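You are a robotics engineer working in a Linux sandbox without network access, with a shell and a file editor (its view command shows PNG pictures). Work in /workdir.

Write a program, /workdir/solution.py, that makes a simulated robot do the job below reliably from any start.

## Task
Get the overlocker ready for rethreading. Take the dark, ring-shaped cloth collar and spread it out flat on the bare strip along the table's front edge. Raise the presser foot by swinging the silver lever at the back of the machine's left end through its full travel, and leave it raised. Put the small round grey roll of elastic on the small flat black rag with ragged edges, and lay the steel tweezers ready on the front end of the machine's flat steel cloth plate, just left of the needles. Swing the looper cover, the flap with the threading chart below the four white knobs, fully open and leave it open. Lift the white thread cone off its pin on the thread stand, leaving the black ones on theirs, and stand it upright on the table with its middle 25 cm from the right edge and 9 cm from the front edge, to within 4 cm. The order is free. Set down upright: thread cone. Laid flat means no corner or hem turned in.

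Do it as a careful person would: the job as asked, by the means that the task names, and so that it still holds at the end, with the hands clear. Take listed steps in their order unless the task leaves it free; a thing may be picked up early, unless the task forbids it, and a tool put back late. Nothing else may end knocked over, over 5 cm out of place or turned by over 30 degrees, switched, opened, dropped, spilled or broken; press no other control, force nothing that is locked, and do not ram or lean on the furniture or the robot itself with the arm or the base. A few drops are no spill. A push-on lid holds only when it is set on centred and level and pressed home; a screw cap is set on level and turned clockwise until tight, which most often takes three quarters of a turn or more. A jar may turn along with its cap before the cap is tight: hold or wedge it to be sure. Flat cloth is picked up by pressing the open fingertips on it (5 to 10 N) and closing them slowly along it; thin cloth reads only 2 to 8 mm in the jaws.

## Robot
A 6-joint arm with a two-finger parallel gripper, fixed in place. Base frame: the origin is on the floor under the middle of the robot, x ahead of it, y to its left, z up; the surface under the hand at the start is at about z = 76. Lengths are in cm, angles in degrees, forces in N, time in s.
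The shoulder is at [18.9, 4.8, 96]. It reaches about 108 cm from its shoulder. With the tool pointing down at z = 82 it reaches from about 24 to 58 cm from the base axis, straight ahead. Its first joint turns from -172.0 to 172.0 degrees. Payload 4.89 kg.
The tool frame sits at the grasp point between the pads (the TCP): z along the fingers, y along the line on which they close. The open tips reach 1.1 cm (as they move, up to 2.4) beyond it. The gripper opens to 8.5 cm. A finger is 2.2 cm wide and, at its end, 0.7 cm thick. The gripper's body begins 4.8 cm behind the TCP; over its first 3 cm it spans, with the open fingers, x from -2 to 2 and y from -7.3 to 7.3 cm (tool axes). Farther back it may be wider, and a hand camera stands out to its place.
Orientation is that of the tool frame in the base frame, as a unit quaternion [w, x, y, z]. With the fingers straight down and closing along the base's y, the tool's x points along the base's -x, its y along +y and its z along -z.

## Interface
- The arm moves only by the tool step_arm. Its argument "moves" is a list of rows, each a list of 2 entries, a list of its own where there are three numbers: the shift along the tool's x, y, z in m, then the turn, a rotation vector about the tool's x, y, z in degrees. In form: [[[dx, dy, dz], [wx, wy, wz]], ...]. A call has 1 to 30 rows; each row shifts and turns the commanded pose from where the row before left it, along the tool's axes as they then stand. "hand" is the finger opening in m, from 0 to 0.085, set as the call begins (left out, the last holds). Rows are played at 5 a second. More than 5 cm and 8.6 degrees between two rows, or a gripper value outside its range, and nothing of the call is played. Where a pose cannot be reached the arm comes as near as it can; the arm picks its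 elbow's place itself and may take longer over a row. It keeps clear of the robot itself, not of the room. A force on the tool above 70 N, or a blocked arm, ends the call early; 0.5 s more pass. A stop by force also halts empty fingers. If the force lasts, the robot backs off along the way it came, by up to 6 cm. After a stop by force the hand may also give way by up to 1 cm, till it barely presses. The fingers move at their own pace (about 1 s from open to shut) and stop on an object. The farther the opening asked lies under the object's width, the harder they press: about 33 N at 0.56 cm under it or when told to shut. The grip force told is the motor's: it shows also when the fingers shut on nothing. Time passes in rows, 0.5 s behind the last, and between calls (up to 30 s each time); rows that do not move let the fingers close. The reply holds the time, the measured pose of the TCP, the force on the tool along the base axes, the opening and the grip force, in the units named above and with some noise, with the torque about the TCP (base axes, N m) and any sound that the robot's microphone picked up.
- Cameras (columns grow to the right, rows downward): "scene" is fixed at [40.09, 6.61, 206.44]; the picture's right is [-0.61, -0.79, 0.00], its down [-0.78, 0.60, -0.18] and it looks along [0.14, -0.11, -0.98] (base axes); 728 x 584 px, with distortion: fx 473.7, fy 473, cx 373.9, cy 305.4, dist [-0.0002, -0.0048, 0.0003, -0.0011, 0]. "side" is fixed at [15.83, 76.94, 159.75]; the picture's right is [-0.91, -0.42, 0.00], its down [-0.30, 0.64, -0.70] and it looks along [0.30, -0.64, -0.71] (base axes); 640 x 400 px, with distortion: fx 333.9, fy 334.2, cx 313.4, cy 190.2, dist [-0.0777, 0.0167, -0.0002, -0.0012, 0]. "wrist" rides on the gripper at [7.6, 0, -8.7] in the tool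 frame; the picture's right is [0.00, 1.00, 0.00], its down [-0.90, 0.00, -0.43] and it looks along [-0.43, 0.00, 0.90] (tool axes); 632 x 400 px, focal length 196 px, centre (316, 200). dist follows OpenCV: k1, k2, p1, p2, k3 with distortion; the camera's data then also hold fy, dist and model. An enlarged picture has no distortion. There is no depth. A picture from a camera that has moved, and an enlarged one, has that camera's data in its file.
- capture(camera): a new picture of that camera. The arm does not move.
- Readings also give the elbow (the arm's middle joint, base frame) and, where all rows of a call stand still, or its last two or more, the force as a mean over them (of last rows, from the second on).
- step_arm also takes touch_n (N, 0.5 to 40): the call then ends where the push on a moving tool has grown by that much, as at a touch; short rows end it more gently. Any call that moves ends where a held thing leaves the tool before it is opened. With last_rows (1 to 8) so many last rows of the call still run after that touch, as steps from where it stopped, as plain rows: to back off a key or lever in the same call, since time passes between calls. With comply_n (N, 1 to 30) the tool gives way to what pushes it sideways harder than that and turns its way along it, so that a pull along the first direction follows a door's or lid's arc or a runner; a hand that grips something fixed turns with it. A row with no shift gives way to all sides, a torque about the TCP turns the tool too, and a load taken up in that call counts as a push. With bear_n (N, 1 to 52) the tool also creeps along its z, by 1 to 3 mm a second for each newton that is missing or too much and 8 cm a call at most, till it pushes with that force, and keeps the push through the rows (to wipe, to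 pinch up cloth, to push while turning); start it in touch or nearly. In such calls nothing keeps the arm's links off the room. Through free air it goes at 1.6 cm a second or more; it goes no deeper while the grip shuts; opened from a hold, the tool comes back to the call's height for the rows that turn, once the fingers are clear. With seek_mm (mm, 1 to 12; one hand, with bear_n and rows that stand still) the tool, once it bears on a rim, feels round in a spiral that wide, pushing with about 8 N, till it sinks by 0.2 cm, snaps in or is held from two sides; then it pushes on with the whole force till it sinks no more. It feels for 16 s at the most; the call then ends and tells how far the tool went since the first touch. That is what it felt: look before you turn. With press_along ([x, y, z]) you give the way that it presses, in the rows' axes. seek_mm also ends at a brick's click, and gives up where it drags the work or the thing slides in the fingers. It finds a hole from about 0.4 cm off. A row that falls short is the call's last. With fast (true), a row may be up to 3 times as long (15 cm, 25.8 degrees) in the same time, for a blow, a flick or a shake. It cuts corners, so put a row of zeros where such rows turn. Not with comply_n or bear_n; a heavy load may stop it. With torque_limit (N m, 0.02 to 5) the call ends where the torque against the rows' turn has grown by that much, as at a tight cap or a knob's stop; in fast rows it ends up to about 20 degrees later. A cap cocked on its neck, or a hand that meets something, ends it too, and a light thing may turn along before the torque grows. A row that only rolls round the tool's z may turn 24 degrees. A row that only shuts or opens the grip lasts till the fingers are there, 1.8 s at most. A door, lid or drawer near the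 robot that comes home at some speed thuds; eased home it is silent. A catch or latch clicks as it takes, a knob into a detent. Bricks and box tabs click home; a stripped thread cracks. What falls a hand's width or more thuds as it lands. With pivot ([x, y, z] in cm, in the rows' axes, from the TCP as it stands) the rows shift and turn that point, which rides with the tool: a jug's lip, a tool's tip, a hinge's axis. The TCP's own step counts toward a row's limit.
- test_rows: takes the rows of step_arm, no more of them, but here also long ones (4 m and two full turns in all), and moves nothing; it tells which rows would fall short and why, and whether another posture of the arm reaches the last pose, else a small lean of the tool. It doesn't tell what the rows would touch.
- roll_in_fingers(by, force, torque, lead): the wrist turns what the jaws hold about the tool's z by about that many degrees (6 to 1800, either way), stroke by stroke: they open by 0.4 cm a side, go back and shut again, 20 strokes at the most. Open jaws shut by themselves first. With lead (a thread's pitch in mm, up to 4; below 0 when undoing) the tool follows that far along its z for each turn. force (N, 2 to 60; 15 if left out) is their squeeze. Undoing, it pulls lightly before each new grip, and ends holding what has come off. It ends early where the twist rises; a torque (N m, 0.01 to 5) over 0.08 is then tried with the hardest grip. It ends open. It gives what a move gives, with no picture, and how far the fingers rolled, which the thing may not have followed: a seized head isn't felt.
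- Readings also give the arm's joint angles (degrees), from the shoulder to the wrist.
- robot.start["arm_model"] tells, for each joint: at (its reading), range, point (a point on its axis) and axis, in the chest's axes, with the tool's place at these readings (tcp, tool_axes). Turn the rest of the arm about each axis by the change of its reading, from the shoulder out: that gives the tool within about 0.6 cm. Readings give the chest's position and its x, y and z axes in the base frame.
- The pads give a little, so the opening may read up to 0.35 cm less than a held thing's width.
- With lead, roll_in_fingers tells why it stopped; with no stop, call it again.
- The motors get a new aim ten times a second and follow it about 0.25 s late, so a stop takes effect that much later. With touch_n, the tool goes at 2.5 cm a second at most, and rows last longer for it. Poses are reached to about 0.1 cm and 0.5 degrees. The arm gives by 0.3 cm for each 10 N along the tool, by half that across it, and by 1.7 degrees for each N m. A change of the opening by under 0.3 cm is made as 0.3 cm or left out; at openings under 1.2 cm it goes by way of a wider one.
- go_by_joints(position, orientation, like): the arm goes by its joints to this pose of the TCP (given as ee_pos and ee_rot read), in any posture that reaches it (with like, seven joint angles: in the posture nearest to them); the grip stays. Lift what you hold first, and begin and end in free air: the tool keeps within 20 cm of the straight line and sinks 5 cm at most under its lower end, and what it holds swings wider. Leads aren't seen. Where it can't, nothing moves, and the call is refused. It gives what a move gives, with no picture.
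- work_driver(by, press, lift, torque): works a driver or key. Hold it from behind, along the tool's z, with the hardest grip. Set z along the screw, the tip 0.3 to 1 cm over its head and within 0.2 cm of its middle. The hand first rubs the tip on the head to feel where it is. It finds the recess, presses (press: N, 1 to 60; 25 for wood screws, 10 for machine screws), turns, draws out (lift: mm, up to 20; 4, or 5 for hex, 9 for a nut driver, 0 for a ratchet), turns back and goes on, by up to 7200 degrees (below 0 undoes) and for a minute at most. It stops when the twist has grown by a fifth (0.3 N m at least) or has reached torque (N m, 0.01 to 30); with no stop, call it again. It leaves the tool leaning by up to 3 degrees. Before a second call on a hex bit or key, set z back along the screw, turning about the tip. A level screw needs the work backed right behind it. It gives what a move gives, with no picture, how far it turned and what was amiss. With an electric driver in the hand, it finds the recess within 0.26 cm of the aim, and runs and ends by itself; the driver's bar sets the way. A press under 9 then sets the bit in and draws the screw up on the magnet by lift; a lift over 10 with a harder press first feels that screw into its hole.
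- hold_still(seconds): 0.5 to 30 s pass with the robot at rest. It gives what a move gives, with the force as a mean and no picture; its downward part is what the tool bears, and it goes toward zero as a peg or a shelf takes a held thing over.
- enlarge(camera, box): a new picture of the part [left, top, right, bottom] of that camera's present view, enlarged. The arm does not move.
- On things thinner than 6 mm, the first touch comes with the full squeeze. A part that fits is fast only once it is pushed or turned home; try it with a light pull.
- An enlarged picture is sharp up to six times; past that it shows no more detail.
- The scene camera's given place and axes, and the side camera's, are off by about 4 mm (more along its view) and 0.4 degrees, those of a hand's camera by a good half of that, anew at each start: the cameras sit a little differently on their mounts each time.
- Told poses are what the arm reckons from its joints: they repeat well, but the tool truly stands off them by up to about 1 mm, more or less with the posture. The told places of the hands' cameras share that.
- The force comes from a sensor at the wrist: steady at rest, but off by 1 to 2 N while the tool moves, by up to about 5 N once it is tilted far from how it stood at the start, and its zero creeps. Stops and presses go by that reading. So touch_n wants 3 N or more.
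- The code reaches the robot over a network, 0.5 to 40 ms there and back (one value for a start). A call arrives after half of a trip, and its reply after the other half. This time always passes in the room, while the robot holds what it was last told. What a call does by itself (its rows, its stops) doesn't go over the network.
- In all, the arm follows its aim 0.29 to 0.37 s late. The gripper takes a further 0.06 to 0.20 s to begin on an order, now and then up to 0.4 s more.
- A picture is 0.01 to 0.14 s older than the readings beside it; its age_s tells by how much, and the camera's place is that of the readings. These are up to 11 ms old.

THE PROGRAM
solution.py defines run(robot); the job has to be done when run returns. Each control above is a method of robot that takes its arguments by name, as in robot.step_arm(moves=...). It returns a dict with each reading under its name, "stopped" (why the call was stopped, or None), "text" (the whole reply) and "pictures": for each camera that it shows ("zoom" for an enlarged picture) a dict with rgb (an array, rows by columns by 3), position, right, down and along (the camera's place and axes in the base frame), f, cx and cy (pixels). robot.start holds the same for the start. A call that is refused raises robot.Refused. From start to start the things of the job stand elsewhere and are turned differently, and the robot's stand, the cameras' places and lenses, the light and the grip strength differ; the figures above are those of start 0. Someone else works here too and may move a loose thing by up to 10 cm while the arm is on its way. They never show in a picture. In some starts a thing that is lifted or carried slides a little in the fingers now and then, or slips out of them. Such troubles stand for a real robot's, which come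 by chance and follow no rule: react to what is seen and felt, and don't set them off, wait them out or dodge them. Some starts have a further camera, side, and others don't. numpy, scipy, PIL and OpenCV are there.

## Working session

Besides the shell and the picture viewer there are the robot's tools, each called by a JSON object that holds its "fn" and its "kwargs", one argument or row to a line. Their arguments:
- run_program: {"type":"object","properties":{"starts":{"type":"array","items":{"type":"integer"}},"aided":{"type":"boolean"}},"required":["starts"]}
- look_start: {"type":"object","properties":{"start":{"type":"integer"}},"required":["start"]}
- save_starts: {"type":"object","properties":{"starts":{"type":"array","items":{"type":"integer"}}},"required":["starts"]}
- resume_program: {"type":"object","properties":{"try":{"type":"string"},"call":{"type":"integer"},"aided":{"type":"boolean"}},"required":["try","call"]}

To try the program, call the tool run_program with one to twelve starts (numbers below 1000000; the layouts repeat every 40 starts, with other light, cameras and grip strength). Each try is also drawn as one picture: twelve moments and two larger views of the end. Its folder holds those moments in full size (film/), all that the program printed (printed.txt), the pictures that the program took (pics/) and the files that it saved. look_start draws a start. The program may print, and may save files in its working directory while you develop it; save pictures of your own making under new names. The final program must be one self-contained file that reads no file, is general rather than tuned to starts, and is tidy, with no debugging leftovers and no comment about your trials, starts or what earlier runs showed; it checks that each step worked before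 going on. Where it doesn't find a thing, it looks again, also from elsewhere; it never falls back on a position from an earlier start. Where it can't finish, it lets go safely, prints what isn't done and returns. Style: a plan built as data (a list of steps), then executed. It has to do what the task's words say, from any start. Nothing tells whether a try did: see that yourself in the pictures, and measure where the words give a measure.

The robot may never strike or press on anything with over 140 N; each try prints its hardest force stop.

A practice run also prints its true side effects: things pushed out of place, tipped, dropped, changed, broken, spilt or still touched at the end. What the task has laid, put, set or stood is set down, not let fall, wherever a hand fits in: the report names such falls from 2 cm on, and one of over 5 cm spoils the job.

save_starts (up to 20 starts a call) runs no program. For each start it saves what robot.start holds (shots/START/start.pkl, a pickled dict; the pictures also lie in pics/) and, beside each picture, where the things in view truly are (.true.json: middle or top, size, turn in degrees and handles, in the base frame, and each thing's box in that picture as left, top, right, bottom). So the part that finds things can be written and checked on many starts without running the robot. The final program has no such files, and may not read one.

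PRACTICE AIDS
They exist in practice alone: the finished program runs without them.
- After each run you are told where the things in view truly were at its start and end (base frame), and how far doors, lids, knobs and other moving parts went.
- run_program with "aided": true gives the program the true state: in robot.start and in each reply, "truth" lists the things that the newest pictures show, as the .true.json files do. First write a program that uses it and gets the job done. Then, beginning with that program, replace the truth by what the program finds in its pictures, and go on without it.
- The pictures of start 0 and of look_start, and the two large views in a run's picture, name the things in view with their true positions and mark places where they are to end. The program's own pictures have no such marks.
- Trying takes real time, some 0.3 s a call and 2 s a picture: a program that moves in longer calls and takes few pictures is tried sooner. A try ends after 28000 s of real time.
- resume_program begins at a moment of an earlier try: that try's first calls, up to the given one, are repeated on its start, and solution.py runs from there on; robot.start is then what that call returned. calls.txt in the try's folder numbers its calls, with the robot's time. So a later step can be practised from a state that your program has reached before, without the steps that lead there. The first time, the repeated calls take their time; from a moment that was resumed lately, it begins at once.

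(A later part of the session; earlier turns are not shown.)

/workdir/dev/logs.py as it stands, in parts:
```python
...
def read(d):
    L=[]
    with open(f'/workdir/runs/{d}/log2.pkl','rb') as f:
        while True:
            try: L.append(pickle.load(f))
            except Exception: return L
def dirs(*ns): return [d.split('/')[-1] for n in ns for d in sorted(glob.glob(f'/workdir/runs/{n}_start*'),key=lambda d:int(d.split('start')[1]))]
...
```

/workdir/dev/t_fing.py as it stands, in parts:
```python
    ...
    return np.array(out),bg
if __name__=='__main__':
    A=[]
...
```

{"fn": "run_program", "kwargs": {
  "starts": [83,92,115,89,86,110,87,114],
  "aided": true
}}

```text
start 83: the program ran to its end; ended at 636 s after 529 calls; force stops 0; side effects: none; picture: runs/025_start83/film.png
truly, at the start (base frame, cm): collar middle [53.1, 36.4, 80.2], its own corners [[50.2, 37.2, 76.1], [54.1, 30.9, 77.1], [59.0, 35.6, 82.6], [54.0, 43.4, 76.3]], 67% lying open; sewing table front top [38.5, 11.7, 76.0], turned -45.0 degrees; foot lifter lever middle [69.4, 48.0, 95.0], turned to -0.0 degrees (shut 0.0, open 40.0); elastic roll middle [59.7, -2.7, 76.6], turned -62.0 degrees; rag middle [83.1, 2.1, 76.2], its own corners [[75.5, 6.8, 76.1], [84.3, -6.0, 76.2], [92.5, 0.8, 76.1], [81.0, 10.2, 76.1]], 100% lying open; tweezers middle [61.1, 7.3, 76.4], turned 121.0 degrees; cloth plate top [58.7, 34.7, 82.5], turned -45.0 degrees; looper cover middle [70.7, 23.6, 84.5], turned to -0.0 degrees (shut 0.0, open 80.0); part-used thread cone middle [103.0, 7.7, 98.4], turned 15.0 degrees; lamp head middle [61.8, 30.4, 108.6], turned to 0.0 degrees (shut -50.0, open 50.0); left needle tension knob middle [67.6, 25.4, 93.7], turned to 0.0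 degrees (shut -120.0, open 120.0); right needle tension knob middle [69.9, 23.1, 93.7], turned to 0.0 degrees (shut -120.0, open 120.0); upper looper tension knob middle [72.2, 20.9, 93.7], turned to 0.0 degrees (shut -120.0, open 120.0); lower looper tension knob middle [74.4, 18.6, 93.7], turned to 0.0 degrees (shut -120.0, open 120.0); lamp neck middle [76.2, 29.4, 105.2], turned to 0.0 degrees (shut -25.0, open 70.0); machine thread middle [84.3, 15.8, 106.5]
truly, at the end (base frame, cm): collar middle [19.0, 34.7, 76.4], its own corners [[11.3, 34.4, 77.2], [19.9, 27.1, 76.1], [26.5, 36.0, 76.1], [13.2, 43.1, 76.1]], 100% lying open; sewing table front top [38.5, 11.7, 76.0], turned -45.0 degrees; foot lifter lever middle [70.1, 47.3, 92.6], turned to 40.0 degrees (shut 0.0, open 40.0); elastic roll middle [83.1, 2.4, 76.7], turned -63.0 degrees; rag middle [83.2, 1.4, 76.1], its own corners [[75.6, 6.1, 76.1], [84.4, -6.8, 76.2], [92.6, 0.1, 76.1], [81.0, 9.4, 76.1]], 100% lying open; tweezers middle [58.3, 35.2, 82.9], turned 98.0 degrees; cloth plate top [58.7, 34.7, 82.5], turned -45.0 degrees; looper cover middle [65.8, 18.7, 79.2], turned to 80.0 degrees (shut 0.0, open 80.0); part-used thread cone middle [61.2, -17.1, 82.4], turned 27.0 degrees; lamp head middle [61.8, 30.4, 108.6], turned to 0.0 degrees (shut -50.0, open 50.0); shirt front piece middle [41.3, 52.7, 76.3], its own corners [[24.1, 52.4, 76.3], [42.9, 38.4, 76.3], [57.5, 60.0, 76.1], [39.2, 63.6, 76.5]], 100% lying open; tweezers arm middle [58.9, 35.0, 82.9], turned to -0.0 degrees (shut 0.0, open 4.0); needle bar middle [64.1, 33.6, 87.6], slid to 0.0 (shut 0.0, open 2.0); left needle tension knob middle [67.6, 25.4, 93.7], turned to 0.0 degrees (shut -120.0, open 120.0)
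truly, parts that move: foot lifter lever turns from 0 (shut) to 40 (open) degrees: -0 at the start, -0 to 40 on the way, 40 at the end; looper cover turns from 0 (shut) to 80 (open) degrees: -0 at the start, -0 to 80 on the way, 80 at the end; lamp head turns from -50 (shut) to 50 (open) degrees: 0 at the start, 0 to 0 on the way, 0 at the end; left needle tension knob turns from -120 (shut) to 120 (open) degrees: 0 at the start, 0 to 0 on the way, 0 at the end; right needle tension knob turns from -120 (shut) to 120 (open) degrees: 0 at the start, 0 to 0 on the way, 0 at the end; upper looper tension knob turns from -120 (shut) to 120 (open) degrees: 0 at the start, 0 to 0 on the way, 0 at the end; lower looper tension knob turns from -120 (shut) to 120 (open) degrees: 0 at the start, 0 to 0 on the way, 0 at the end; lamp neck turns from -25 (shut) to 70 (open) degrees: 0 at the start, 0 to 0 on the way, 0 at the end
1101111101111

start 92: the program ran to its end; ended at 620 s after 529 calls; force stops 0; side effects: none; picture: runs/025_start92/film.png
truly, at the start (base frame, cm): collar middle [63.3, 28.1, 80.2], its own corners [[61.8, 30.7, 76.1], [60.1, 23.6, 77.1], [66.8, 23.4, 82.6], [68.8, 32.5, 76.3]], 67% lying open; sewing table front top [35.5, 21.0, 76.0], turned -90.0 degrees; foot lifter lever middle [83.0, 24.8, 95.0], turned to -0.0 degrees (shut 0.0, open 40.0); elastic roll middle [51.7, 5.2, 76.6], turned 167.0 degrees; rag middle [60.3, -17.3, 76.2], its own corners [[58.2, -8.6, 76.1], [55.4, -23.9, 76.2], [66.0, -24.8, 76.1], [64.4, -10.1, 76.1]], 100% lying open; tweezers middle [57.2, 2.6, 76.4], turned -82.0 degrees; cloth plate top [66.0, 23.0, 82.5], turned -90.0 degrees; looper cover middle [66.7, 6.7, 84.5], turned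 to -0.0 degrees (shut 0.0, open 80.0); part-used thread cone middle [78.2, -27.4, 98.4], turned -30.0 degrees; machine thread middle [70.8, -8.5, 106.5]; machine thread middle [74.2, -5.7, 106.5]; needle magnet middle [70.4, -6.5, 98.8], turned -70.0 degrees; machine thread middle [78.0, 0.3, 107.5]; lamp button middle [76.7, -5.3, 100.9], slid to -0.0 (shut 0.0, open 0.2); lamp neck middle [74.7, 6.8, 105.2], turned to 0.0 degrees (shut -25.0, open 70.0); lower looper tension knob middle [65.8, 0.5, 93.7], turned to 0.0 degrees (shut -120.0, open 120.0)
truly, at the end (base frame, cm): collar middle [37.6, 52.1, 76.4], its own corners [[31.9, 57.3, 76.8], [32.6, 46.1, 76.1], [43.8, 47.6, 76.1], [39.5, 62.2, 76.1]], 100% lying open; sewing table front top [35.5, 21.0, 76.0], turned -90.0 degrees; foot lifter lever middle [83.0, 23.9, 92.6], turned to 40.0 degrees (shut 0.0, open 40.0); elastic roll middle [60.5, -17.0, 76.7], turned 168.0 degrees; rag middle [60.2, -17.5, 76.1], its own corners [[58.2, -8.8, 76.1], [55.2, -24.1, 76.1], [65.9, -25.1, 76.1], [64.4, -10.4, 76.1]], 100% lying open; tweezers middle [65.8, 22.7, 82.9], turned -124.0 degrees; cloth plate top [66.0, 23.0, 82.5], turned -90.0 degrees; looper cover middle [59.8, 6.7, 79.2], turned to 80.0 degrees (shut 0.0, open 80.0); part-used thread cone middle [29.2, -14.9, 82.4], turned 12.0 degrees
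truly, parts that move: foot lifter lever turns from 0 (shut) to 40 (open) degrees: -0 at the start, -0 to 40 on the way, 40 at the end; looper cover turns from 0 (shut) to 80 (open) degrees: -0 at the start, -0 to 80 on the way, 80 at the end; lamp button slides from 0 (shut) to 2 (open) mm: -0 at the start, -0 to -0 on the way, -0 at the end; lamp neck turns from -25 (shut) to 70 (open) degrees: 0 at the start, -0.7 to 0 on the way, -0.7 at the end; lower looper tension knob turns from -120 (shut) to 120 (open) degrees: 0 at the start, 0 to 0 on the way, 0 at the end; lamp head turns from -50 (shut) to 50 (open) degrees: 0 at the start, 0 to 0 on the way, 0 at the end; upper looper tension knob turns from -120 (shut) to 120 (open) degrees: 0 at the start, 0 to 0 on the way, 0 at the end; right needle tension knob turns from -120 (shut) to 120 (open) degrees: 0 at the start, 0 to 0 on the way, 0 at the end
1111111111111

start 115: the program ran to its end; ended at 2456 s after 1386 calls; force stops 11, the hardest at 74 N; side effects: none; picture: runs/025_start115/film.png
truly, at the start (base frame, cm): collar middle [63.3, -21.9, 80.2], its own corners [[61.8, -19.3, 76.1], [60.1, -26.4, 77.1], [66.8, -26.6, 82.6], [68.8, -17.6, 76.3]], 67% lying open; sewing table front top [35.5, -29.0, 76.0], turned -90.0 degrees; foot lifter lever middle [83.0, -25.2, 95.0], turned to -0.0 degrees (shut 0.0, open 40.0); elastic roll middle [43.7, -49.5, 76.6], turned -17.0 degrees; rag middle [60.2, -67.3, 76.2], its own corners [[58.2, -58.6, 76.1], [55.3, -73.9, 76.2], [65.9, -74.8, 76.1], [64.4, -60.1, 76.1]], 100% lying open; tweezers middle [52.9, -51.6, 76.4], turned -117.0 degrees; cloth plate top [66.0, -27.0, 82.5], turned -90.0 degrees; looper cover middle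 [66.7, -43.4, 84.5], turned to -0.0 degrees (shut 0.0, open 80.0); part-used thread cone middle [78.2, -77.4, 98.4], turned -30.0 degrees; lamp head middle [65.2, -32.2, 108.6], turned to 0.0 degrees (shut -50.0, open 50.0); foot pressure screw middle [75.8, -31.0, 100.6], turned to 0.0 degrees (shut -180.0, open 180.0)
truly, at the end (base frame, cm): collar middle [38.9, 3.9, 76.6], its own corners [[38.6, 11.5, 76.1], [45.1, 3.4, 76.1], [36.5, -2.8, 76.5], [32.1, 8.5, 76.4]], 95% lying open; sewing table front top [35.5, -29.0, 76.0], turned -90.0 degrees; foot lifter lever middle [83.0, -26.1, 92.6], turned to 40.0 degrees (shut 0.0, open 40.0); elastic roll middle [60.5, -67.2, 76.7], turned -18.0 degrees; rag middle [60.1, -67.5, 76.2], its own corners [[58.0, -58.8, 76.1], [55.3, -74.1, 76.2], [65.9, -75.0, 76.1], [64.3, -60.2, 76.1]], 100% lying open; tweezers middle [65.9, -27.1, 82.9], turned -125.0 degrees; cloth plate top [66.0, -27.0, 82.5], turned -90.0 degrees; looper cover middle [59.8, -43.4, 79.2], turned to 80.0 degrees (shut 0.0, open 80.0); part-used thread cone middle [31.4, -63.9, 82.4], turned 14.0 degrees; shirt front piece middle [66.5, -2.0, 76.3], its own corners [[54.1, 9.9, 76.3], [57.5, -13.3, 76.3], [83.1, -8.3, 76.1], [72.7, 7.2, 76.5]], 100% lying open; tweezers arm middle [65.6, -26.5, 82.9], turned to -0.0 degrees (shut 0.0, open 4.0); needle bar middle [69.1, -31.6, 87.6], slid to 0.0 (shut 0.0, open 2.0); cloth trimming middle [63.0, -36.8, 76.6]; trimmings tray middle [63.4, -36.8, 76.6], turned -90.0 degrees; cloth trimming middle [63.8, -36.8, 76.6]; cloth trimming middle [64.6, -36.8, 76.6]
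truly, parts that move: foot lifter lever turns from 0 (shut) to 40 (open) degrees: -0 at the start, -0 to 40 on the way, 40 at the end; looper cover turns from 0 (shut) to 80 (open) degrees: -0 at the start, -0 to 80 on the way, 80 at the end; lamp head turns from -50 (shut) to 50 (open) degrees: 0 at the start, 0 to 0 on the way, 0 at the end; foot pressure screw turns from -180 (shut) to 180 (open) degrees: 0 at the start, 0 to 0 on the way, 0 at the end; needle bar slides from 0 (shut) to 20 (open) mm: 0 at the start, 0 to 0 on the way, 0 at the end; right needle tension knob turns from -120 (shut) to 120 (open) degrees: 0 at the start, 0 to 0 on the way, 0 at the end; upper looper tension knob turns from -120 (shut) to 120 (open) degrees: 0 at the start, 0 to 0 on the way, 0 at the end; left needle tension knob turns from -120 (shut) to 120 (open) degrees: 0 at the start, 0 to 0 on the way, 0 at the end
1101111101111
solution.py:412: RuntimeWarning: invalid value encountered in divide
  self.normals = normals / np.linalg.norm(normals, axis=1, keepdims=True)

start 89: the program ran to its end; ended at 2533 s after 1745 calls; force stops 0; side effects: none; picture: runs/025_start89/film.png
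truly, at the start (base frame, cm): collar middle [63.3, -11.9, 80.2], its own corners [[61.8, -9.3, 76.1], [60.1, -16.4, 77.1], [66.8, -16.6, 82.6], [68.8, -7.5, 76.3]], 67% lying open; sewing table front top [35.5, -19.0, 76.0], turned -90.0 degrees; foot lifter lever middle [83.0, -15.2, 95.0], turned to -0.0 degrees (shut 0.0, open 40.0); elastic roll middle [51.8, -43.3, 76.6], turned -76.0 degrees; rag middle [60.3, -57.3, 76.2], its own corners [[58.2, -48.6, 76.1], [55.4, -63.9, 76.2], [66.0, -64.8, 76.1], [64.4, -50.1, 76.1]], 100% lying open; tweezers middle [42.8, -39.4, 76.4], turned 43.0 degrees; cloth plate top [66.0, -17.0, 82.5], turned -90.0 degrees; looper cover middle [66.7, -33.3, 84.5], turned to -0.0 degrees (shut 0.0, open 80.0); part-used thread cone middle [78.2, -67.4, 98.4], turned -30.0 degrees; lamp head middle [65.2, -22.2, 108.6], turned to 0.0 degrees (shut -50.0, open 50.0); foot pressure screw middle [75.8, -21.0, 100.6], turned to 0.0 degrees (shut -180.0, open 180.0); left needle tension knob middle [65.8, -29.9, 93.7], turned to 0.0 degrees (shut -120.0, open 120.0); lamp neck middle [74.7, -33.2, 105.2], turned to 0.0 degrees (shut -25.0, open 70.0)
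truly, at the end (base frame, cm): collar middle [39.3, 34.6, 76.9], its own corners [[35.8, 37.9, 77.8], [41.2, 40.5, 76.1], [39.3, 32.3, 76.1], [31.9, 30.4, 76.1]], 71% lying open; sewing table front top [35.5, -19.0, 76.0], turned -90.0 degrees; foot lifter lever middle [83.0, -16.1, 92.6], turned to 40.0 degrees (shut 0.0, open 40.0); elastic roll middle [60.4, -57.3, 76.7], turned -76.0 degrees; rag middle [60.4, -57.3, 76.1], its own corners [[58.4, -48.6, 76.1], [55.4, -63.9, 76.2], [66.0, -64.9, 76.1], [64.6, -50.1, 76.1]], 100% lying open; tweezers middle [66.3, -15.9, 82.9], turned 54.0 degrees; cloth plate top [66.0, -17.0, 82.5], turned -90.0 degrees; looper cover middle [59.8, -33.3, 79.2], turned to 80.0 degrees (shut 0.0, open 80.0); part-used thread cone middle [29.3, -54.5, 82.4], turned -19.0 degrees; lamp head middle [65.2, -22.2, 108.6], turned to 0.0 degrees (shut -50.0, open 50.0); right needle tension knob middle [65.8, -33.1, 93.7], turned to 0.0 degrees (shut -120.0, open 120.0); upper looper tension knob middle [65.8, -36.3, 93.7], turned to 0.0 degrees (shut -120.0, open 120.0); left needle tension knob middle [65.8, -29.9, 93.7], turned to 0.0 degrees (shut -120.0, open 120.0); lower looper tension knob middle [65.8, -39.5, 93.7], turned to 0.0 degrees (shut -120.0, open 120.0); lamp neck middle [74.7, -33.2, 105.2], turned to 0.0 degrees (shut -25.0, open 70.0); machine thread middle [70.8, -48.5, 106.5]
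truly, parts that move: foot lifter lever turns from 0 (shut) to 40 (open) degrees: -0 at the start, -0 to 40 on the way, 40 at the end; looper cover turns from 0 (shut) to 80 (open) degrees: -0 at the start, -0 to 80 on the way, 80 at the end; lamp head turns from -50 (shut) to 50 (open) degrees: 0 at the start, 0 to 0 on the way, 0 at the end; foot pressure screw turns from -180 (shut) to 180 (open) degrees: 0 at the start, 0 to 0 on the way, 0 at the end; left needle tension knob turns from -120 (shut) to 120 (open) degrees: 0 at the start, 0 to 0 on the way, 0 at the end; lamp neck turns from -25 (shut) to 70 (open) degrees: 0 at the start, 0 to 0 on the way, 0 at the end; needle bar slides from 0 (shut) to 20 (open) mm: 0 at the start, 0 to 0 on the way, 0 at the end; tweezers arm turns from 0 (shut) to 4 (open) degrees: -0 at the start, -0 to 4.4 on the way, -0 at the end
1101111101111

start 86: the program ran to its end; ended at 2380 s after 1394 calls; force stops 0; side effects: none; picture: runs/025_start86/film.png
truly, at the start (base frame, cm): collar middle [68.3, -6.9, 80.2], its own corners [[66.8, -4.3, 76.1], [65.1, -11.4, 77.1], [71.8, -11.6, 82.6], [73.8, -2.5, 76.3]], 67% lying open; sewing table front top [40.5, -14.0, 76.0], turned -90.0 degrees; foot lifter lever middle [88.0, -10.2, 95.0], turned to -0.0 degrees (shut 0.0, open 40.0); elastic roll middle [48.2, -33.4, 76.6], turned -60.0 degrees; rag middle [65.3, -52.3, 76.2], its own corners [[63.2, -43.6, 76.1], [60.4, -58.9, 76.2], [71.0, -59.8, 76.1], [69.4, -45.1, 76.1]], 100% lying open; tweezers middle [62.2, -32.4, 76.4], turned -82.0 degrees; cloth plate top [71.0, -12.0, 82.5], turned -90.0 degrees; looper cover middle [71.7, -28.3, 84.5], turned to -0.0 degrees (shut 0.0,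 open 80.0); part-used thread cone middle [83.2, -62.4, 98.4], turned -30.0 degrees
truly, at the end (base frame, cm): collar middle [43.3, 17.7, 76.7], its own corners [[47.4, 13.4, 77.0], [43.7, 12.8, 76.1], [39.2, 22.3, 76.4], [49.3, 22.0, 77.5]], 82% lying open; sewing table front top [40.5, -14.0, 76.0], turned -90.0 degrees; foot lifter lever middle [88.0, -11.1, 92.6], turned to 40.0 degrees (shut 0.0, open 40.0); elastic roll middle [65.2, -52.1, 76.7], turned -60.0 degrees; rag middle [65.3, -52.3, 76.1], its own corners [[63.2, -43.6, 76.1], [60.4, -58.9, 76.2], [71.0, -59.8, 76.1], [69.5, -45.1, 76.1]], 100% lying open; tweezers middle [71.1, -11.7, 82.9], turned -125.0 degrees; cloth plate top [71.0, -12.0, 82.5], turned -90.0 degrees; looper cover middle [64.8, -28.3, 79.2], turned to 80.0 degrees (shut 0.0, open 80.0); part-used thread cone middle [34.8, -49.1, 82.4], turned -14.0 degrees; shirt front piece middle [71.5, 13.0, 76.3], its own corners [[59.1, 24.9, 76.3], [62.5, 1.8, 76.3], [88.1, 6.8, 76.1], [77.7, 22.2, 76.5]], 100% lying open; tweezers arm middle [70.8, -11.2, 82.9], turned to -0.0 degrees (shut 0.0, open 4.0); cloth trimming middle [68.0, -21.8, 76.6]; needle bar middle [74.1, -16.6, 87.6], slid to 0.0 (shut 0.0, open 2.0); trimmings tray middle [68.4, -21.8, 76.6], turned -90.0 degrees; cloth trimming middle [68.8, -21.8, 76.6]; cloth trimming middle [69.6, -21.8, 76.6]
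truly, parts that move: foot lifter lever turns from 0 (shut) to 40 (open) degrees: -0 at the start, -0 to 40 on the way, 40 at the end; looper cover turns from 0 (shut) to 80 (open) degrees: -0 at the start, -0 to 80 on the way, 80 at the end; lamp head turns from -50 (shut) to 50 (open) degrees: 0 at the start, 0 to 0 on the way, 0 at the end; lower looper tension knob turns from -120 (shut) to 120 (open) degrees: 0 at the start, 0 to 0 on the way, 0 at the end; upper looper tension knob turns from -120 (shut) to 120 (open) degrees: 0 at the start, 0 to 0 on the way, 0 at the end; right needle tension knob turns from -120 (shut) to 120 (open) degrees: 0 at the start, 0 to 0 on the way, 0 at the end; needle bar slides from 0 (shut) to 20 (open) mm: 0 at the start, 0 to 0 on the way, 0 at the end; left needle tension knob turns from -120 (shut) to 120 (open) degrees: 0 at the start, 0 to 0 on the way, 0 at the end
lay the tweezers on the cloth plate: Trouble('stopped in row 3: the held thing left the tool; the commanded pose is now the measured one')
1111111111111

start 110: the program ran to its end; ended at 2431 s after 1389 calls; force stops 0; side effects: none; picture: runs/025_start110/film.png
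truly, at the start (base frame, cm): collar middle [63.3, 18.1, 80.2], its own corners [[61.8, 20.7, 76.1], [60.1, 13.6, 77.1], [66.8, 13.4, 82.6], [68.8, 22.5, 76.3]], 67% lying open; sewing table front top [35.5, 11.0, 76.0], turned -90.0 degrees; foot lifter lever middle [83.0, 14.8, 95.0], turned to -0.0 degrees (shut 0.0, open 40.0); elastic roll middle [47.4, -2.1, 76.6], turned -151.0 degrees; rag middle [60.3, -27.3, 76.2], its own corners [[58.2, -18.6, 76.1], [55.4, -33.9, 76.2], [66.0, -34.8, 76.1], [64.4, -20.1, 76.1]], 100% lying open; tweezers middle [54.4, 3.8, 76.4], turned 82.0 degrees; cloth plate top [66.0, 13.0, 82.5], turned -90.0 degrees; looper cover middle [66.7, -3.3, 84.5], turned to -0.0 degrees (shut 0.0, open 80.0); part-used thread cone middle [78.2, -37.4, 98.4], turned -30.0 degrees; lamp head middle [65.2, 7.8, 108.6], turned to 0.0 degrees (shut -50.0, open 50.0)
truly, at the end (base frame, cm): collar middle [38.8, 43.1, 76.6], its own corners [[34.1, 44.1, 76.5], [35.2, 48.7, 76.4], [39.0, 39.0, 76.4], [36.6, 35.6, 76.3]], 73% lying open; sewing table front top [35.5, 11.0, 76.0], turned -90.0 degrees; foot lifter lever middle [83.0, 13.9, 92.6], turned to 40.0 degrees (shut 0.0, open 40.0); elastic roll middle [60.3, -27.3, 76.7], turned -151.0 degrees; rag middle [60.2, -27.2, 76.1], its own corners [[58.2, -18.6, 76.1], [55.3, -33.8, 76.2], [65.9, -34.8, 76.1], [64.5, -20.1, 76.1]], 100% lying open; tweezers middle [65.9, 13.7, 82.9], turned 53.0 degrees; cloth plate top [66.0, 13.0, 82.5], turned -90.0 degrees; looper cover middle [59.8, -3.3, 79.2], turned to 80.0 degrees (shut 0.0, open 80.0); part-used thread cone middle [30.6, -25.3, 82.4], turned 3.0 degrees; shirt front piece middle [66.5, 38.0, 76.3], its own corners [[54.1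, 49.9, 76.3], [57.5, 26.8, 76.3], [83.1, 31.8, 76.1], [72.7, 47.2, 76.5]], 100% lying open
truly, parts that move: foot lifter lever turns from 0 (shut) to 40 (open) degrees: -0 at the start, -0 to 40 on the way, 40 at the end; looper cover turns from 0 (shut) to 80 (open) degrees: -0 at the start, -0 to 80 on the way, 80 at the end; lamp head turns from -50 (shut) to 50 (open) degrees: 0 at the start, 0 to 0 on the way, 0 at the end; foot pressure screw turns from -180 (shut) to 180 (open) degrees: 0 at the start, 0 to 0 on the way, 0 at the end; left needle tension knob turns from -120 (shut) to 120 (open) degrees: 0 at the start, 0 to 0 on the way, 0 at the end; tweezers arm turns from 0 (shut) to 4 (open) degrees: -0 at the start, -0 to 4.4 on the way, -0 at the end; upper looper tension knob turns from -120 (shut) to 120 (open) degrees: 0 at the start, 0 to 0 on the way, 0 at the end; right needle tension knob turns from -120 (shut) to 120 (open) degrees: 0 at the start, 0 to 0 on the way, 0 at the end
lay the tweezers on the cloth plate: Trouble('the fingers closed to 0.00 cm, which is not the thing')
1111111111111

start 87: the program ran to its end; ended at 2543 s after 1378 calls; force stops 0; side effects: none; picture: runs/025_start87/film.png
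truly, at the start (base frame, cm): collar middle [68.3, 13.1, 80.2], its own corners [[66.8, 15.7, 76.1], [65.1, 8.6, 77.1], [71.8, 8.4, 82.6], [73.8, 17.5, 76.3]], 67% lying open; sewing table front top [40.5, 6.0, 76.0], turned -90.0 degrees; foot lifter lever middle [88.0, 9.8, 95.0], turned to -0.0 degrees (shut 0.0, open 40.0); elastic roll middle [55.0, -13.9, 76.6], turned -14.0 degrees; rag middle [65.3, -32.3, 76.2], its own corners [[63.2, -23.6, 76.1], [60.4, -38.9, 76.2], [71.0, -39.8, 76.1], [69.4, -25.1, 76.1]], 100% lying open; tweezers middle [45.6, -14.3, 76.4], turned 118.0 degrees; cloth plate top [71.0, 8.0, 82.5], turned -90.0 degrees; looper cover middle [71.7, -8.3, 84.5], turned to -0.0 degrees (shut 0.0, open 80.0); part-used thread cone middle [83.2, -42.4, 98.4], turned -30.0 degrees
truly, at the end (base frame, cm): collar middle [42.9, 36.3, 76.4], its own corners [[38.3, 41.5, 76.1], [37.5, 29.9, 76.1], [47.8, 31.4, 76.4], [45.7, 46.6, 76.4]], 100% lying open; sewing table front top [40.5, 6.0, 76.0], turned -90.0 degrees; foot lifter lever middle [88.0, 8.9, 92.6], turned to 40.0 degrees (shut 0.0, open 40.0); elastic roll middle [65.6, -32.1, 76.7], turned -14.0 degrees; rag middle [65.2, -32.5, 76.2], its own corners [[63.2, -23.8, 76.1], [60.4, -39.1, 76.1], [71.0, -40.1, 76.1], [69.4, -25.4, 76.1]], 100% lying open; tweezers middle [71.1, 8.4, 82.9], turned -126.0 degrees; cloth plate top [71.0, 8.0, 82.5], turned -90.0 degrees; looper cover middle [64.8, -8.3, 79.2], turned to 80.0 degrees (shut 0.0, open 80.0); part-used thread cone middle [35.6, -30.0, 82.4], turned -3.0 degrees; shirt front piece middle [71.5, 33.0, 76.3], its own corners [[59.1, 44.9, 76.3], [62.5, 21.8, 76.3], [88.1, 26.8, 76.1], [77.7, 42.2, 76.5]], 100% lying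 open; tweezers arm middle [70.8, 8.9, 82.9], turned to -0.0 degrees (shut 0.0, open 4.0); cloth trimming middle [68.0, -1.8, 76.6]; needle bar middle [74.1, 3.4, 87.6], slid to 0.0 (shut 0.0, open 2.0); trimmings tray middle [68.4, -1.8, 76.6], turned -90.0 degrees; cloth trimming middle [68.8, -1.8, 76.6]; cloth trimming middle [69.6, -1.8, 76.6]
truly, parts that move: foot lifter lever turns from 0 (shut) to 40 (open) degrees: -0 at the start, -0 to 40 on the way, 40 at the end; looper cover turns from 0 (shut) to 80 (open) degrees: -0 at the start, -0 to 80 on the way, 80 at the end; lower looper tension knob turns from -120 (shut) to 120 (open) degrees: 0 at the start, 0 to 0 on the way, 0 at the end; lamp button slides from 0 (shut) to 2 (open) mm: -0 at the start, -0 to -0 on the way, -0 at the end; needle bar slides from 0 (shut) to 20 (open) mm: 0 at the start, 0 to 0 on the way, 0 at the end; lamp head turns from -50 (shut) to 50 (open) degrees: 0 at the start, 0 to 0 on the way, 0 at the end; right needle tension knob turns from -120 (shut) to 120 (open) degrees: 0 at the start, 0 to 0 on the way, 0 at the end; upper looper tension knob turns from -120 (shut) to 120 (open) degrees: 0 at the start, 0 to 0 on the way, 0 at the end
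1101111101111

start 114: the program ran to its end; ended at 2379 s after 1362 calls; force stops 0; side effects: none; picture: runs/025_start114/film.png
truly, at the start (base frame, cm): collar middle [68.3, 3.1, 80.2], its own corners [[66.8, 5.7, 76.1], [65.1, -1.4, 77.1], [71.8, -1.6, 82.6], [73.8, 7.5, 76.3]], 67% lying open; sewing table front top [40.5, -4.0, 76.0], turned -90.0 degrees; foot lifter lever middle [88.0, -0.2, 95.0], turned to -0.0 degrees (shut 0.0, open 40.0); elastic roll middle [50.2, -17.0, 76.6], turned 117.0 degrees; rag middle [65.3, -42.3, 76.2], its own corners [[63.2, -33.6, 76.1], [60.4, -48.9, 76.2], [71.0, -49.8, 76.1], [69.4, -35.1, 76.1]], 100% lying open; tweezers middle [62.2, -22.4, 76.4], turned -82.0 degrees; cloth plate top [71.0, -2.0, 82.5], turned -90.0 degrees; looper cover middle [71.7, -18.3, 84.5], turned to -0.0 degrees (shut 0.0, open 80.0); part-used thread cone middle [83.2, -52.4, 98.4], turned -30.0 degrees; lamp head middle [70.2, -7.2, 108.6], turned to 0.0 degrees (shut -50.0, open 50.0)
truly, at the end (base frame, cm): collar middle [44.2, 26.8, 77.0], its own corners [[44.5, 27.1, 78.4], [41.0, 30.0, 78.2], [44.9, 21.3, 76.3], [51.9, 29.7, 76.1]], 59% lying open; sewing table front top [40.5, -4.0, 76.0], turned -90.0 degrees; foot lifter lever middle [88.0, -1.1, 92.6], turned to 40.0 degrees (shut 0.0, open 40.0); elastic roll middle [65.3, -42.2, 76.7], turned 117.0 degrees; rag middle [65.3, -42.3, 76.1], its own corners [[63.2, -33.6, 76.1], [60.4, -48.9, 76.2], [71.0, -49.8, 76.1], [69.4, -35.1, 76.1]], 100% lying open; tweezers middle [71.8, -2.3, 82.7], turned -122.0 degrees; cloth plate top [71.0, -2.0, 82.5], turned -90.0 degrees; looper cover middle [64.8, -18.3, 79.2], turned to 80.0 degrees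 (shut 0.0, open 80.0); part-used thread cone middle [36.0, -40.5, 82.4], turned -17.0 degrees; shirt front piece middle [71.5, 23.0, 76.3], its own corners [[59.1, 34.9, 76.3], [62.5, 11.8, 76.3], [88.1, 16.8, 76.1], [77.7, 32.2, 76.5]], 100% lying open; tweezers arm middle [71.9, -2.1, 83.3], turned to -0.0 degrees (shut 0.0, open 4.0); half-sewn raglan front middle [87.3, 46.1, 76.3], its own corners [[57.4, 66.4, 73.6], [59.0, 35.0, 76.1], [118.0, 23.2, 76.4], [112.3, 55.2, 76.1]], 99% lying open; needle bar middle [74.1, -6.6, 87.6], slid to 0.0 (shut 0.0, open 2.0)
truly, parts that move: foot lifter lever turns from 0 (shut) to 40 (open) degrees: -0 at the start, -0 to 40 on the way, 40 at the end; looper cover turns from 0 (shut) to 80 (open) degrees: -0 at the start, -0 to 80 on the way, 80 at the end; lamp head turns from -50 (shut) to 50 (open) degrees: 0 at the start, 0 to 0 on the way, 0 at the end; needle bar slides from 0 (shut) to 20 (open) mm: 0 at the start, 0 to 0 on the way, 0 at the end; left needle tension knob turns from -120 (shut) to 120 (open) degrees: 0 at the start, 0 to 0 on the way, 0 at the end; presser foot slides from 0 (shut) to 8 (open) mm: -0 at the start, -0 to 8 on the way, 8 at the end; right needle tension knob turns from -120 (shut) to 120 (open) degrees: 0 at the start, 0 to 0 on the way, 0 at the end; upper looper tension knob turns from -120 (shut) to 120 (open) degrees: 0 at the start, 0 to 0 on the way, 0 at the end
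stand the white cone on the table: Trouble('stopped in row 6: the held thing left the tool; the commanded pose is now the measured one')
1111111111111
```

```bash
cd /workdir/runs; for s in 83 92 115 89 86 110 87 114; do echo "== $s"; grep -E "^(Trouble|[A-Za-z]*Error|[a-zA-Z_.]*Trouble)" 025_start$s/log.txt | cut -c1-140 | sort | uniq -c | sort -rn | head -4; done; grep -m1 -A14 "^trial" 025_start83/log.txt | cut -c1-160;  grep -m1 -A14 "^trial" 025_start115/log.txt | cut -c1-160
```

```text
== 83
== 92
== 115
== 89
== 86
== 110
== 87
== 114
trial 0 Traceback (most recent call last):
  File "solution.py", line 1189, in run
    cloth,S=snap(job); rec(a,S); a=pick_action(job,cloth,g); trial(job,cloth,a)
            ~~~~^^^^^
  File "solution.py", line 1141, in snap
    cloth=locate_collar(job); v=_H['cv']; P=grid(cloth.middle,12.5,12.5,0.1,0.4)
  File "solution.py", line 756, in locate_collar
    found = find_collar(job.hand.look_down(spot, 13), spot, 13, job.table)
                        ~~~~~~~~~~~~~~~~~~^^^^^^^^^^
  File "solution.py", line 578, in look_down
    self.travel((place, axes))
    ~~~~~~~~~~~^^^^^^^^^^^^^^^
  File "solution.py", line 530, in travel
    self.move(*way, opening=opening)
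    ~~~~~~~~~^^^^^^^^^^^^^^^^^^^^^^^
trial 1 Traceback (most recent call last):
  File "solution.py", line 1189, in run
    cloth,S=snap(job); rec(a,S); a=pick_action(job,cloth,g); trial(job,cloth,a)
                                                             ~~~~~^^^^^^^^^^^^^
  File "solution.py", line 1170, in trial
    pinch(hand,hem,axes); a['op']=hand.opening; hand.shift(19*UP,step=3)
    ~~~~~^^^^^^^^^^^^^^^
  File "solution.py", line 730, in pinch
    hand.grip(0.08, 1.6, press=6)
    ~~~~~~~~~^^^^^^^^^^^^^^^^^^^^
  File "solution.py", line 517, in grip
    raise Trouble(f"the fingers closed to {self.opening:.2f} cm, which is not the thing")
<run_path>.Trouble: the fingers closed to 0.00 cm, which is not the thing

trial 4 Traceback (most recent call last):
```

```bash
cd /workdir/runs; for s in 83 92 115 89 86 110 87 114; do echo "== $s"; grep -E "^(<run_path>|[A-Za-z.]*Error|[a-zA-Z_.]*Refused)" 025_start$s/log.txt | sed 's/row [0-9]*/row N/' | cut -c1-210 | sort | uniq -c | sort -rn | head -4; done; grep -B12 -m1 "^trial" 025_start83/log.txt | cut -c1-160; grep -A4 "^trial [0-2] " 025_start83/log.txt | head -3;  sed -n 150,165p 025_start83/calls.txt
```

```text
== 83
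    100 <run_path>.Trouble: a pose was out of reach
== 92
    100 <run_path>.Trouble: a pose was out of reach
== 115
     15 <run_path>.Trouble: the fingers closed to 0.00 cm, which is not the thing
      7 <run_path>.Trouble: stopped in row N: the force on the tool passed its limit at 70 N (the readings are from after the stop); the commanded pose is now the measured one
      2 <run_path>.Trouble: the collar was not found
      1 <run_path>.Trouble: the fingers closed to 0.08 cm, which is not the thing
== 89
     54 <run_path>.Trouble: the collar was not found
      5 <run_path>.Trouble: the fingers closed to 0.00 cm, which is not the thing
      1 <run_path>.Trouble: stopped in row N: the held thing left the tool; the commanded pose is now the measured one
== 86
     14 <run_path>.Trouble: the fingers closed to 0.00 cm, which is not the thing
      2 <run_path>.Trouble: the fingers closed to 0.04 cm, which is not the thing
      1 <run_path>.Trouble: the fingers closed to 0.07 cm, which is not the thing
      1 <run_path>.Trouble: stopped in row N: the held thing left the tool; the commanded pose is now the measured one
== 110
     13 <run_path>.Trouble: the fingers closed to 0.00 cm, which is not the thing
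      2 <run_path>.Trouble: the fingers closed to 0.07 cm, which is not the thing
      1 <run_path>.Trouble: stopped in row N: the held thing left the tool; the commanded pose is now the measured one
      1 <run_path>.Trouble: a pose was out of reach
== 87
     13 <run_path>.Trouble: the fingers closed to 0.00 cm, which is not the thing
      4 <run_path>.Trouble: the fingers closed to 0.04 cm, which is not the thing
      4 <run_path>.Trouble: stopped in row N: the held thing left the tool; the commanded pose is now the measured one
      2 <run_path>.Trouble: the fingers closed to 0.08 cm, which is not the thing
== 114
     26 <run_path>.Trouble: the fingers closed to 0.00 cm, which is not the thing
      2 <run_path>.Trouble: stopped in row N: the held thing left the tool; the commanded pose is now the measured one
    find_tweezers #24 (array([ 2.14, 18.22,  6.5 ]), array([-0.59, -0.81,  0.  ]))
CHECK lay the tweezers on the cloth plate True
      play 4 None  [-13.92  32.99  27.95] F [0.3, -0.9, -1.2] op 7.52 t 217.3 
      play 8 None  [ 6.59 29.53 30.94] F [0.9, 1.2, 1.3] op 7.52 t 220.5 
      play 8 None  [-14.09  33.07  27.93] F [0.3, 0.3, -0.6] op 7.52 t 222.8 
CHECK raise the presser foot True
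      play 7 None  [-12.14   0.99  22.66] F [-0.7, 0.3, 0.8] op 7.52 t 224.9 
    cover_is_ajar #26 True
CHECK open the looper cover True
      play 8 None  [-38.25 -21.87  18.87] F [-0.4, 0.4, -0.5] op 7.52 t 227.2 
    find_cone #27 [-31.69 -20.66  -1.42]
CHECK stand the white cone on the table True
trial 0 Traceback (most recent call last):
trial 0 Traceback (most recent call last):
  File "solution.py", line 1189, in run
    cloth,S=snap(job); rec(a,S); a=pick_action(job,cloth,g); trial(job,cloth,a)
150 251.5 s step_arm
151 252.6 s step_arm
152 253.8 s step_arm
153 254.7 s step_arm
154 255.6 s step_arm
155 256.6 s step_arm
156 257.9 s step_arm
157 258.8 s step_arm
158 259.6 s step_arm
159 260.7 s step_arm
160 261.9 s step_arm
161 262.8 s step_arm
162 263.7 s step_arm
163 264.7 s step_arm
164 266.0 s step_arm
165 266.9 s step_arm
```

```bash
cd /workdir/runs; sed -n 136,150p 025_start83/calls.txt; tail -3 025_start83/calls.txt; ls 025_start83/film; grep -n "find_cone\|cone_in" 025_start*/log.txt | cut -c1-150 | sed 's/025_start//; s#/log.txt##'
```

```text
136 237.6 s step_arm
137 238.5 s step_arm
138 239.3 s step_arm
139 240.4 s step_arm
140 241.7 s step_arm
141 242.5 s step_arm
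142 243.4 s step_arm
143 244.5 s step_arm
144 245.7 s step_arm
145 246.6 s step_arm
146 247.5 s step_arm
147 248.5 s step_arm
148 249.8 s step_arm
149 250.7 s step_arm
150 251.5 s step_arm
527 633.6 s step_arm
528 634.9 s step_arm
529 635.7 s step_arm
00_0s.png
01_26s.png
02_61s.png
03_88s.png
04_113s.png
05_145s.png
06_213s.png
07_265s.png
08_328s.png
09_404s.png
10_553s.png
11_636s.png
110:117:    find_cone #20 [ 14.35 -32.77  15.71]
110:122:    cone_in_hand #21 (array([ 15.95, -32.87,  31.17]), array([-0.2 ,  0.  ,  0.98]))
110:128:    cone_in_hand #22 (array([-32.05, -19.89,   5.88]), array([-0.06, -0.04,  1.  ]))
110:134:    find_cone #23 [-32.95 -20.34  -0.09]
110:156:    find_cone #29 [-33.02 -20.42   0.05]
114:106:    find_cone #18 [ 14.53 -32.7   16.  ]
114:111:    cone_in_hand #19 (array([ 14.44, -32.75,  31.74]), array([0., 0., 1.]))
114:121:    find_cone #20 None
114:123:    find_cone #21 None
114:127:    find_cone #23 [ 14.5  -32.44  16.02]
114:132:    cone_in_hand #24 (array([ 15.87, -32.82,  31.31]), array([-0.16,  0.03,  0.99]))
114:139:    cone_in_hand #25 (array([-31.2 , -20.42,   5.69]), array([-0.07, -0.02,  1.  ]))
114:145:    find_cone #26 [-32.67 -20.91  -0.21]
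114:167:    find_cone #32 [-32.26 -20.76  -0.87]
115:106:    find_cone #18 [ 14.44 -32.74  16.08]
115:111:    cone_in_hand #19 (array([ 16.6 , -34.05,  31.21]), array([-0.24,  0.15,  0.96]))
115:118:    cone_in_hand #20 (array([-30.86, -18.95,   5.64]), array([-0.07, -0.01,  1.  ]))
115:124:    find_cone #21 [-31.72 -19.16  -1.  ]
115:146:    find_cone #27 [-31.79 -19.14  -0.89]
83:106:    find_cone #18 [ 14.62 -32.71  15.92]
83:111:    cone_in_hand #19 (array([ 15.02, -32.6 ,  31.76]), array([-0.05,  0.  ,  1.  ]))
83:117:    cone_in_hand #20 (array([-31.17, -20.36,   5.85]), array([-0.06, -0.01,  1.  ]))
83:123:    find_cone #21 [-31.94 -20.66  -1.07]
83:145:    find_cone #27 [-31.69 -20.66  -1.42]
86:119:    find_cone #20 [ 14.58 -32.75  16.07]
86:124:    cone_in_hand #21 (array([ 16.45, -32.58,  31.11]), array([-0.21, -0.  ,  0.98]))
86:131:    cone_in_hand #22 (array([-31.01, -18.86,   5.09]), array([-0.15, -0.03,  0.99]))
86:137:    find_cone #23 [-34.1  -19.22  -0.03]
86:159:    find_cone #29 [-34.15 -19.25   0.02]
87:106:    find_cone #18 [ 14.38 -32.81  16.08]
87:111:    cone_in_hand #19 (array([ 16.19, -32.64,  31.1 ]), array([-0.2 , -0.  ,  0.98]))
87:118:    cone_in_hand #20 (array([-30.77, -19.21,   5.33]), array([-0.13, -0.06,  0.99]))
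87:124:    find_cone #21 [-33.23 -20.3    0.07]
87:146:    find_cone #27 [-32.68 -20.07  -0.88]
89:106:    find_cone #18 [ 14.5  -32.75  16.07]
89:111:    cone_in_hand #19 (array([ 15.42, -32.76,  31.4 ]), array([-0.11, -0.  ,  0.99]))
89:117:    cone_in_hand #20 (array([-32.94, -19.51,   5.35]), array([-0.07, -0.01,  1.  ]))
89:123:    find_cone #21 [-34.33 -19.75  -0.35]
89:145:    find_cone #27 [-34.44 -19.76  -0.26]
92:106:    find_cone #18 [ 14.61 -32.58  16.08]
92:111:    cone_in_hand #19 (array([ 15.69, -32.6 ,  31.46]), array([-0.13, -0.  ,  0.99]))
92:117:    cone_in_hand #20 (array([-31.57, -18.08,   5.21]), array([-0.16, -0.13,  0.98]))
92:123:    find_cone #21 [-34.58 -20.42  -0.01]
92:145:    find_cone #27 [-34.46 -20.28  -0.36]
```

View /workdir/runs/025_start92/film.png

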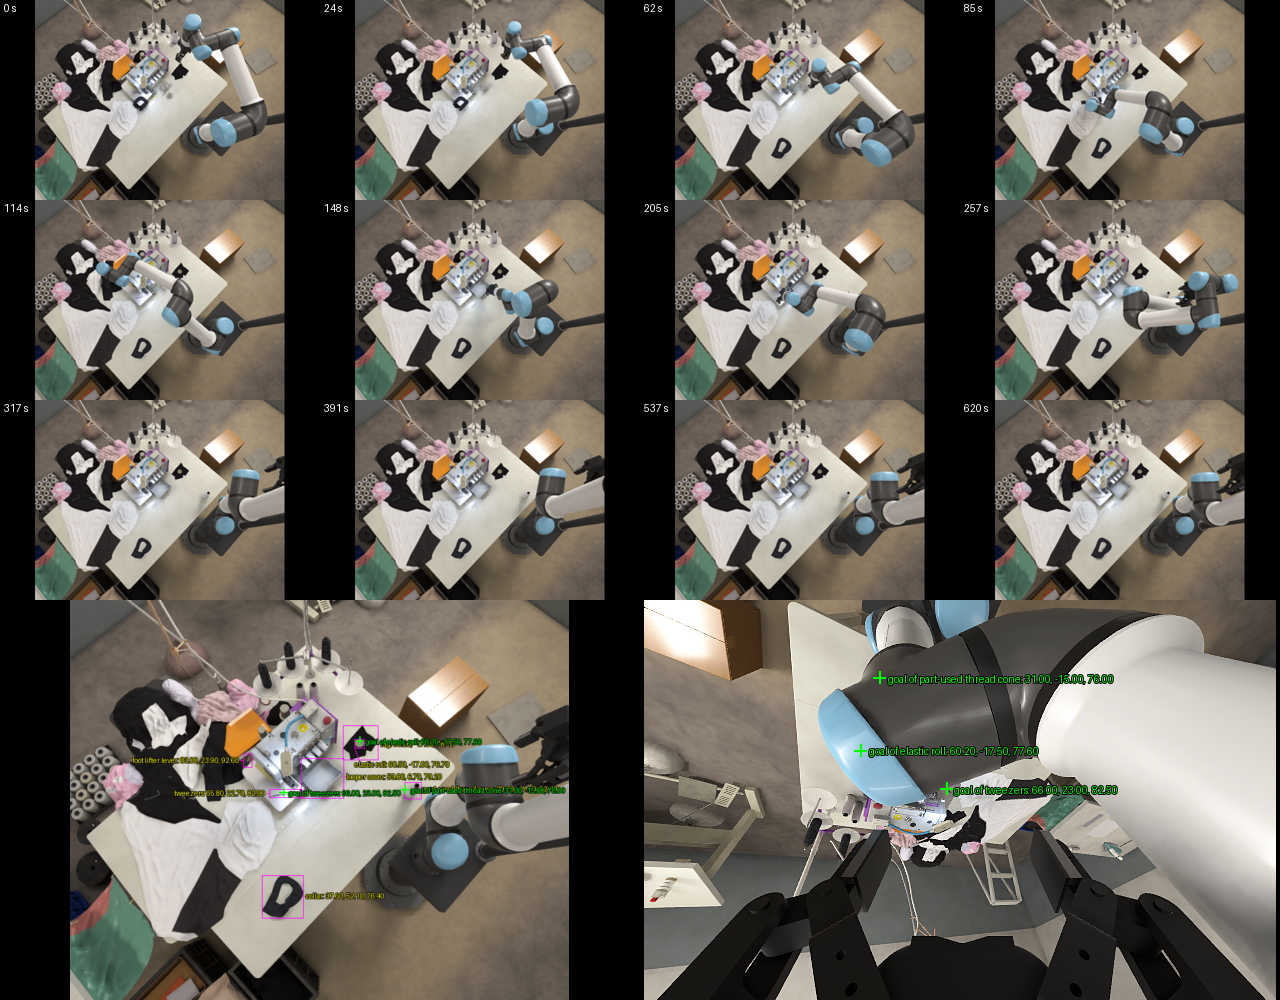

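```bash
cd /workdir/dev; grep -B9 "70 N" ../runs/025_start115/log.txt | grep -E "^    [a-z]" | sed 's/^ *//' | cut -c1-110 | sort | uniq -c | sort -rn | head -6; grep -B14 "70 N" ../runs/025_start115/log.txt | grep -E "^trial|line [0-9]*, in" | awk '{printf "%s ", $NF} /play/ {print ""}' | head; cat > an.py <<'E'
from logs import *
def load(*ns):
    T=[]
    for d in dirs(*ns):
        try: L=read(d)
        except FileNotFoundError: continue
        for k in range(len(L)): T.append(dict(d=d,k=k,a=L[k][0],B=L[k-1][1] if k else None,S=L[k][1]))
    return T
isflat=lambda S:S['spread']>166 and S['area']>131
def cls(S): return 'F' if isflat(S) else 'N' if S['spread']>150 else 'O' if S['hole'] is not None and S['spread']>125 else 'H' if S['hole'] is not None else 'X'
def til(S,a=None,txt='',size=150):
    im=(255*(cv2.imdecode(S['jpg'],1)/255.)**0.5).astype(np.uint8)
    px=lambda p:tuple(int(v) for v in ((np.array(p[:2])-S['o'])/0.1)[::-1])
    if a and 'q' in a: q=np.array(a['q']); cv2.arrowedLine(im,px(q),px(q+2*np.array(a['n'])),(0,0,255),2,tipLength=0.3); cv2.circle(im,px(q),4,(0,0,255),-1)
    im=cv2.resize(im,(size,size),interpolation=cv2.INTER_AREA); cv2.putText(im,txt,(2,11),0,0.36,(200,0,0),1); return im
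def table(T,key,title):
    print(title); G={}
    for t in T: G.setdefault(key(t),[]).append(t)
    for k in sorted(G,key=str):
        g=G[k]; print('  %-14s n=%3d flat %3.0f%%  N+ %3.0f%% spread %.0f'%(k,len(g),100*np.mean([isflat(t['S']) for t in g]),100*np.mean([t['S']['spread']>150 for t in g]),np.mean([t['S']['spread'] for t in g])))
if __name__=='__main__':
    T=[t for t in load(*sys.argv[1:]) if t['B'] is not None]
    for ins in (0.7,1.2):
        for nm,f in (('narrow',lambda p:abs(p)<30),('other',lambda p:abs(p)>30)):
            g=[t for t in T if t['a'].get('inset')==ins and f(t['a']['phi'])]; print('inset',ins,nm,len(g),'miss %.2f'%np.mean(['closed' in t['a'].get('err','') for t in g]),'left %.2f'%np.mean(['left the' in t['a'].get('err','') for t in g]))
    T=[t for t in T if 'err' not in t['a']]
    H=[t for t in T if t['B']['hole'] is not None]
    table(H,lambda t:abs(t['a']['phi']),'phi'); table(T,lambda t:cls(t['B']),'class')
    Z=[t for t in H if abs(t['a']['phi'])<30]
    table(Z,lambda t:cls(t['B']),'class, narrow')
    for k in ('speed','run','shake','flip','inset'): table(Z,lambda t:t['a'][k],k+' narrow')
    for k in ('speed','run','shake','flip'): table([t for t in T if t not in Z] if 0 else [t for t in T if abs(t['a']['phi'])>30 or t['B']['hole'] is None],lambda t:t['a'][k],k+' other')
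E
python an.py 025
```

```text
      7 try: return _play(self,rows,opening,**o)
      7 raise Trouble(reason)
      3 self.play(self.rows(way, step), opening)
      3 return self.play(self.rows(way, step), touch_n=force)
      1 self.play([self.STILL] * rows, opening, **options)
lay2 lower feel _p play 
trial pinch move _p play 
pinch lower feel _p play 
pinch grip wait _p play 
trial pinch move _p play 
trial pinch move _p play 
lay2 lower feel _p play 
inset 0.7 narrow 99 miss 0.14 left 0.02
inset 0.7 other 83 miss 0.35 left 0.02
inset 1.2 narrow 198 miss 0.14 left 0.00
inset 1.2 other 157 miss 0.17 left 0.03
phi
  0              n=124 flat  14%  N+  38% spread 136
  135            n= 21 flat  14%  N+  19% spread 120
  180            n= 24 flat   0%  N+   4% spread 110
  25             n= 24 flat  21%  N+  42% spread 137
  50             n= 34 flat   9%  N+  12% spread 122
  90             n= 23 flat   4%  N+  26% spread 121
class
  F              n= 33 flat  52%  N+  61% spread 148
  H              n=101 flat   2%  N+   9% spread 117
  N              n= 45 flat  16%  N+  58% spread 144
  O              n= 71 flat   4%  N+  24% spread 128
  X              n=171 flat   0%  N+   2% spread 93
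class, narrow
  F              n= 18 flat  78%  N+  89% spread 164
  H              n= 56 flat   2%  N+  11% spread 120
  N              n= 29 flat  17%  N+  76% spread 154
  O              n= 45 flat   4%  N+  29% spread 135
speed narrow
  11.0           n= 39 flat  18%  N+  44% spread 139
  2.0            n= 63 flat  11%  N+  33% spread 135
  4.0            n= 20 flat  20%  N+  40% spread 133
  7.0            n= 26 flat  15%  N+  42% spread 138
run narrow
  1.2            n= 41 flat  12%  N+  32% spread 134
  1.7            n= 69 flat  13%  N+  33% spread 135
  2.0            n= 38 flat  21%  N+  55% spread 142
shake narrow
  0              n=108 flat  16%  N+  42% spread 137
  1              n= 40 flat  12%  N+  30% spread 135
flip narrow
  0              n=128 flat  17%  N+  43% spread 139
  1              n= 20 flat   0%  N+  10% spread 118
inset narrow
  0.7            n= 48 flat  17%  N+  44% spread 140
  1.2            n=100 flat  14%  N+  36% spread 135
speed other
  11.0           n= 60 flat   2%  N+   8% spread 107
  2.0            n=117 flat   4%  N+   7% spread 101
  4.0            n= 47 flat   0%  N+   9% spread 104
  7.0            n= 49 flat   2%  N+   4% spread 99
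run other
  1.2            n= 67 flat   1%  N+   6% spread 101
  1.7            n=146 flat   3%  N+   7% spread 104
  2.0            n= 60 flat   2%  N+   8% spread 102
shake other
  0              n=202 flat   2%  N+   8% spread 103
  1              n= 71 flat   3%  N+   4% spread 100
flip other
  0              n=243 flat   3%  N+   7% spread 104
  1              n= 30 flat   0%  N+   3% spread 94
```

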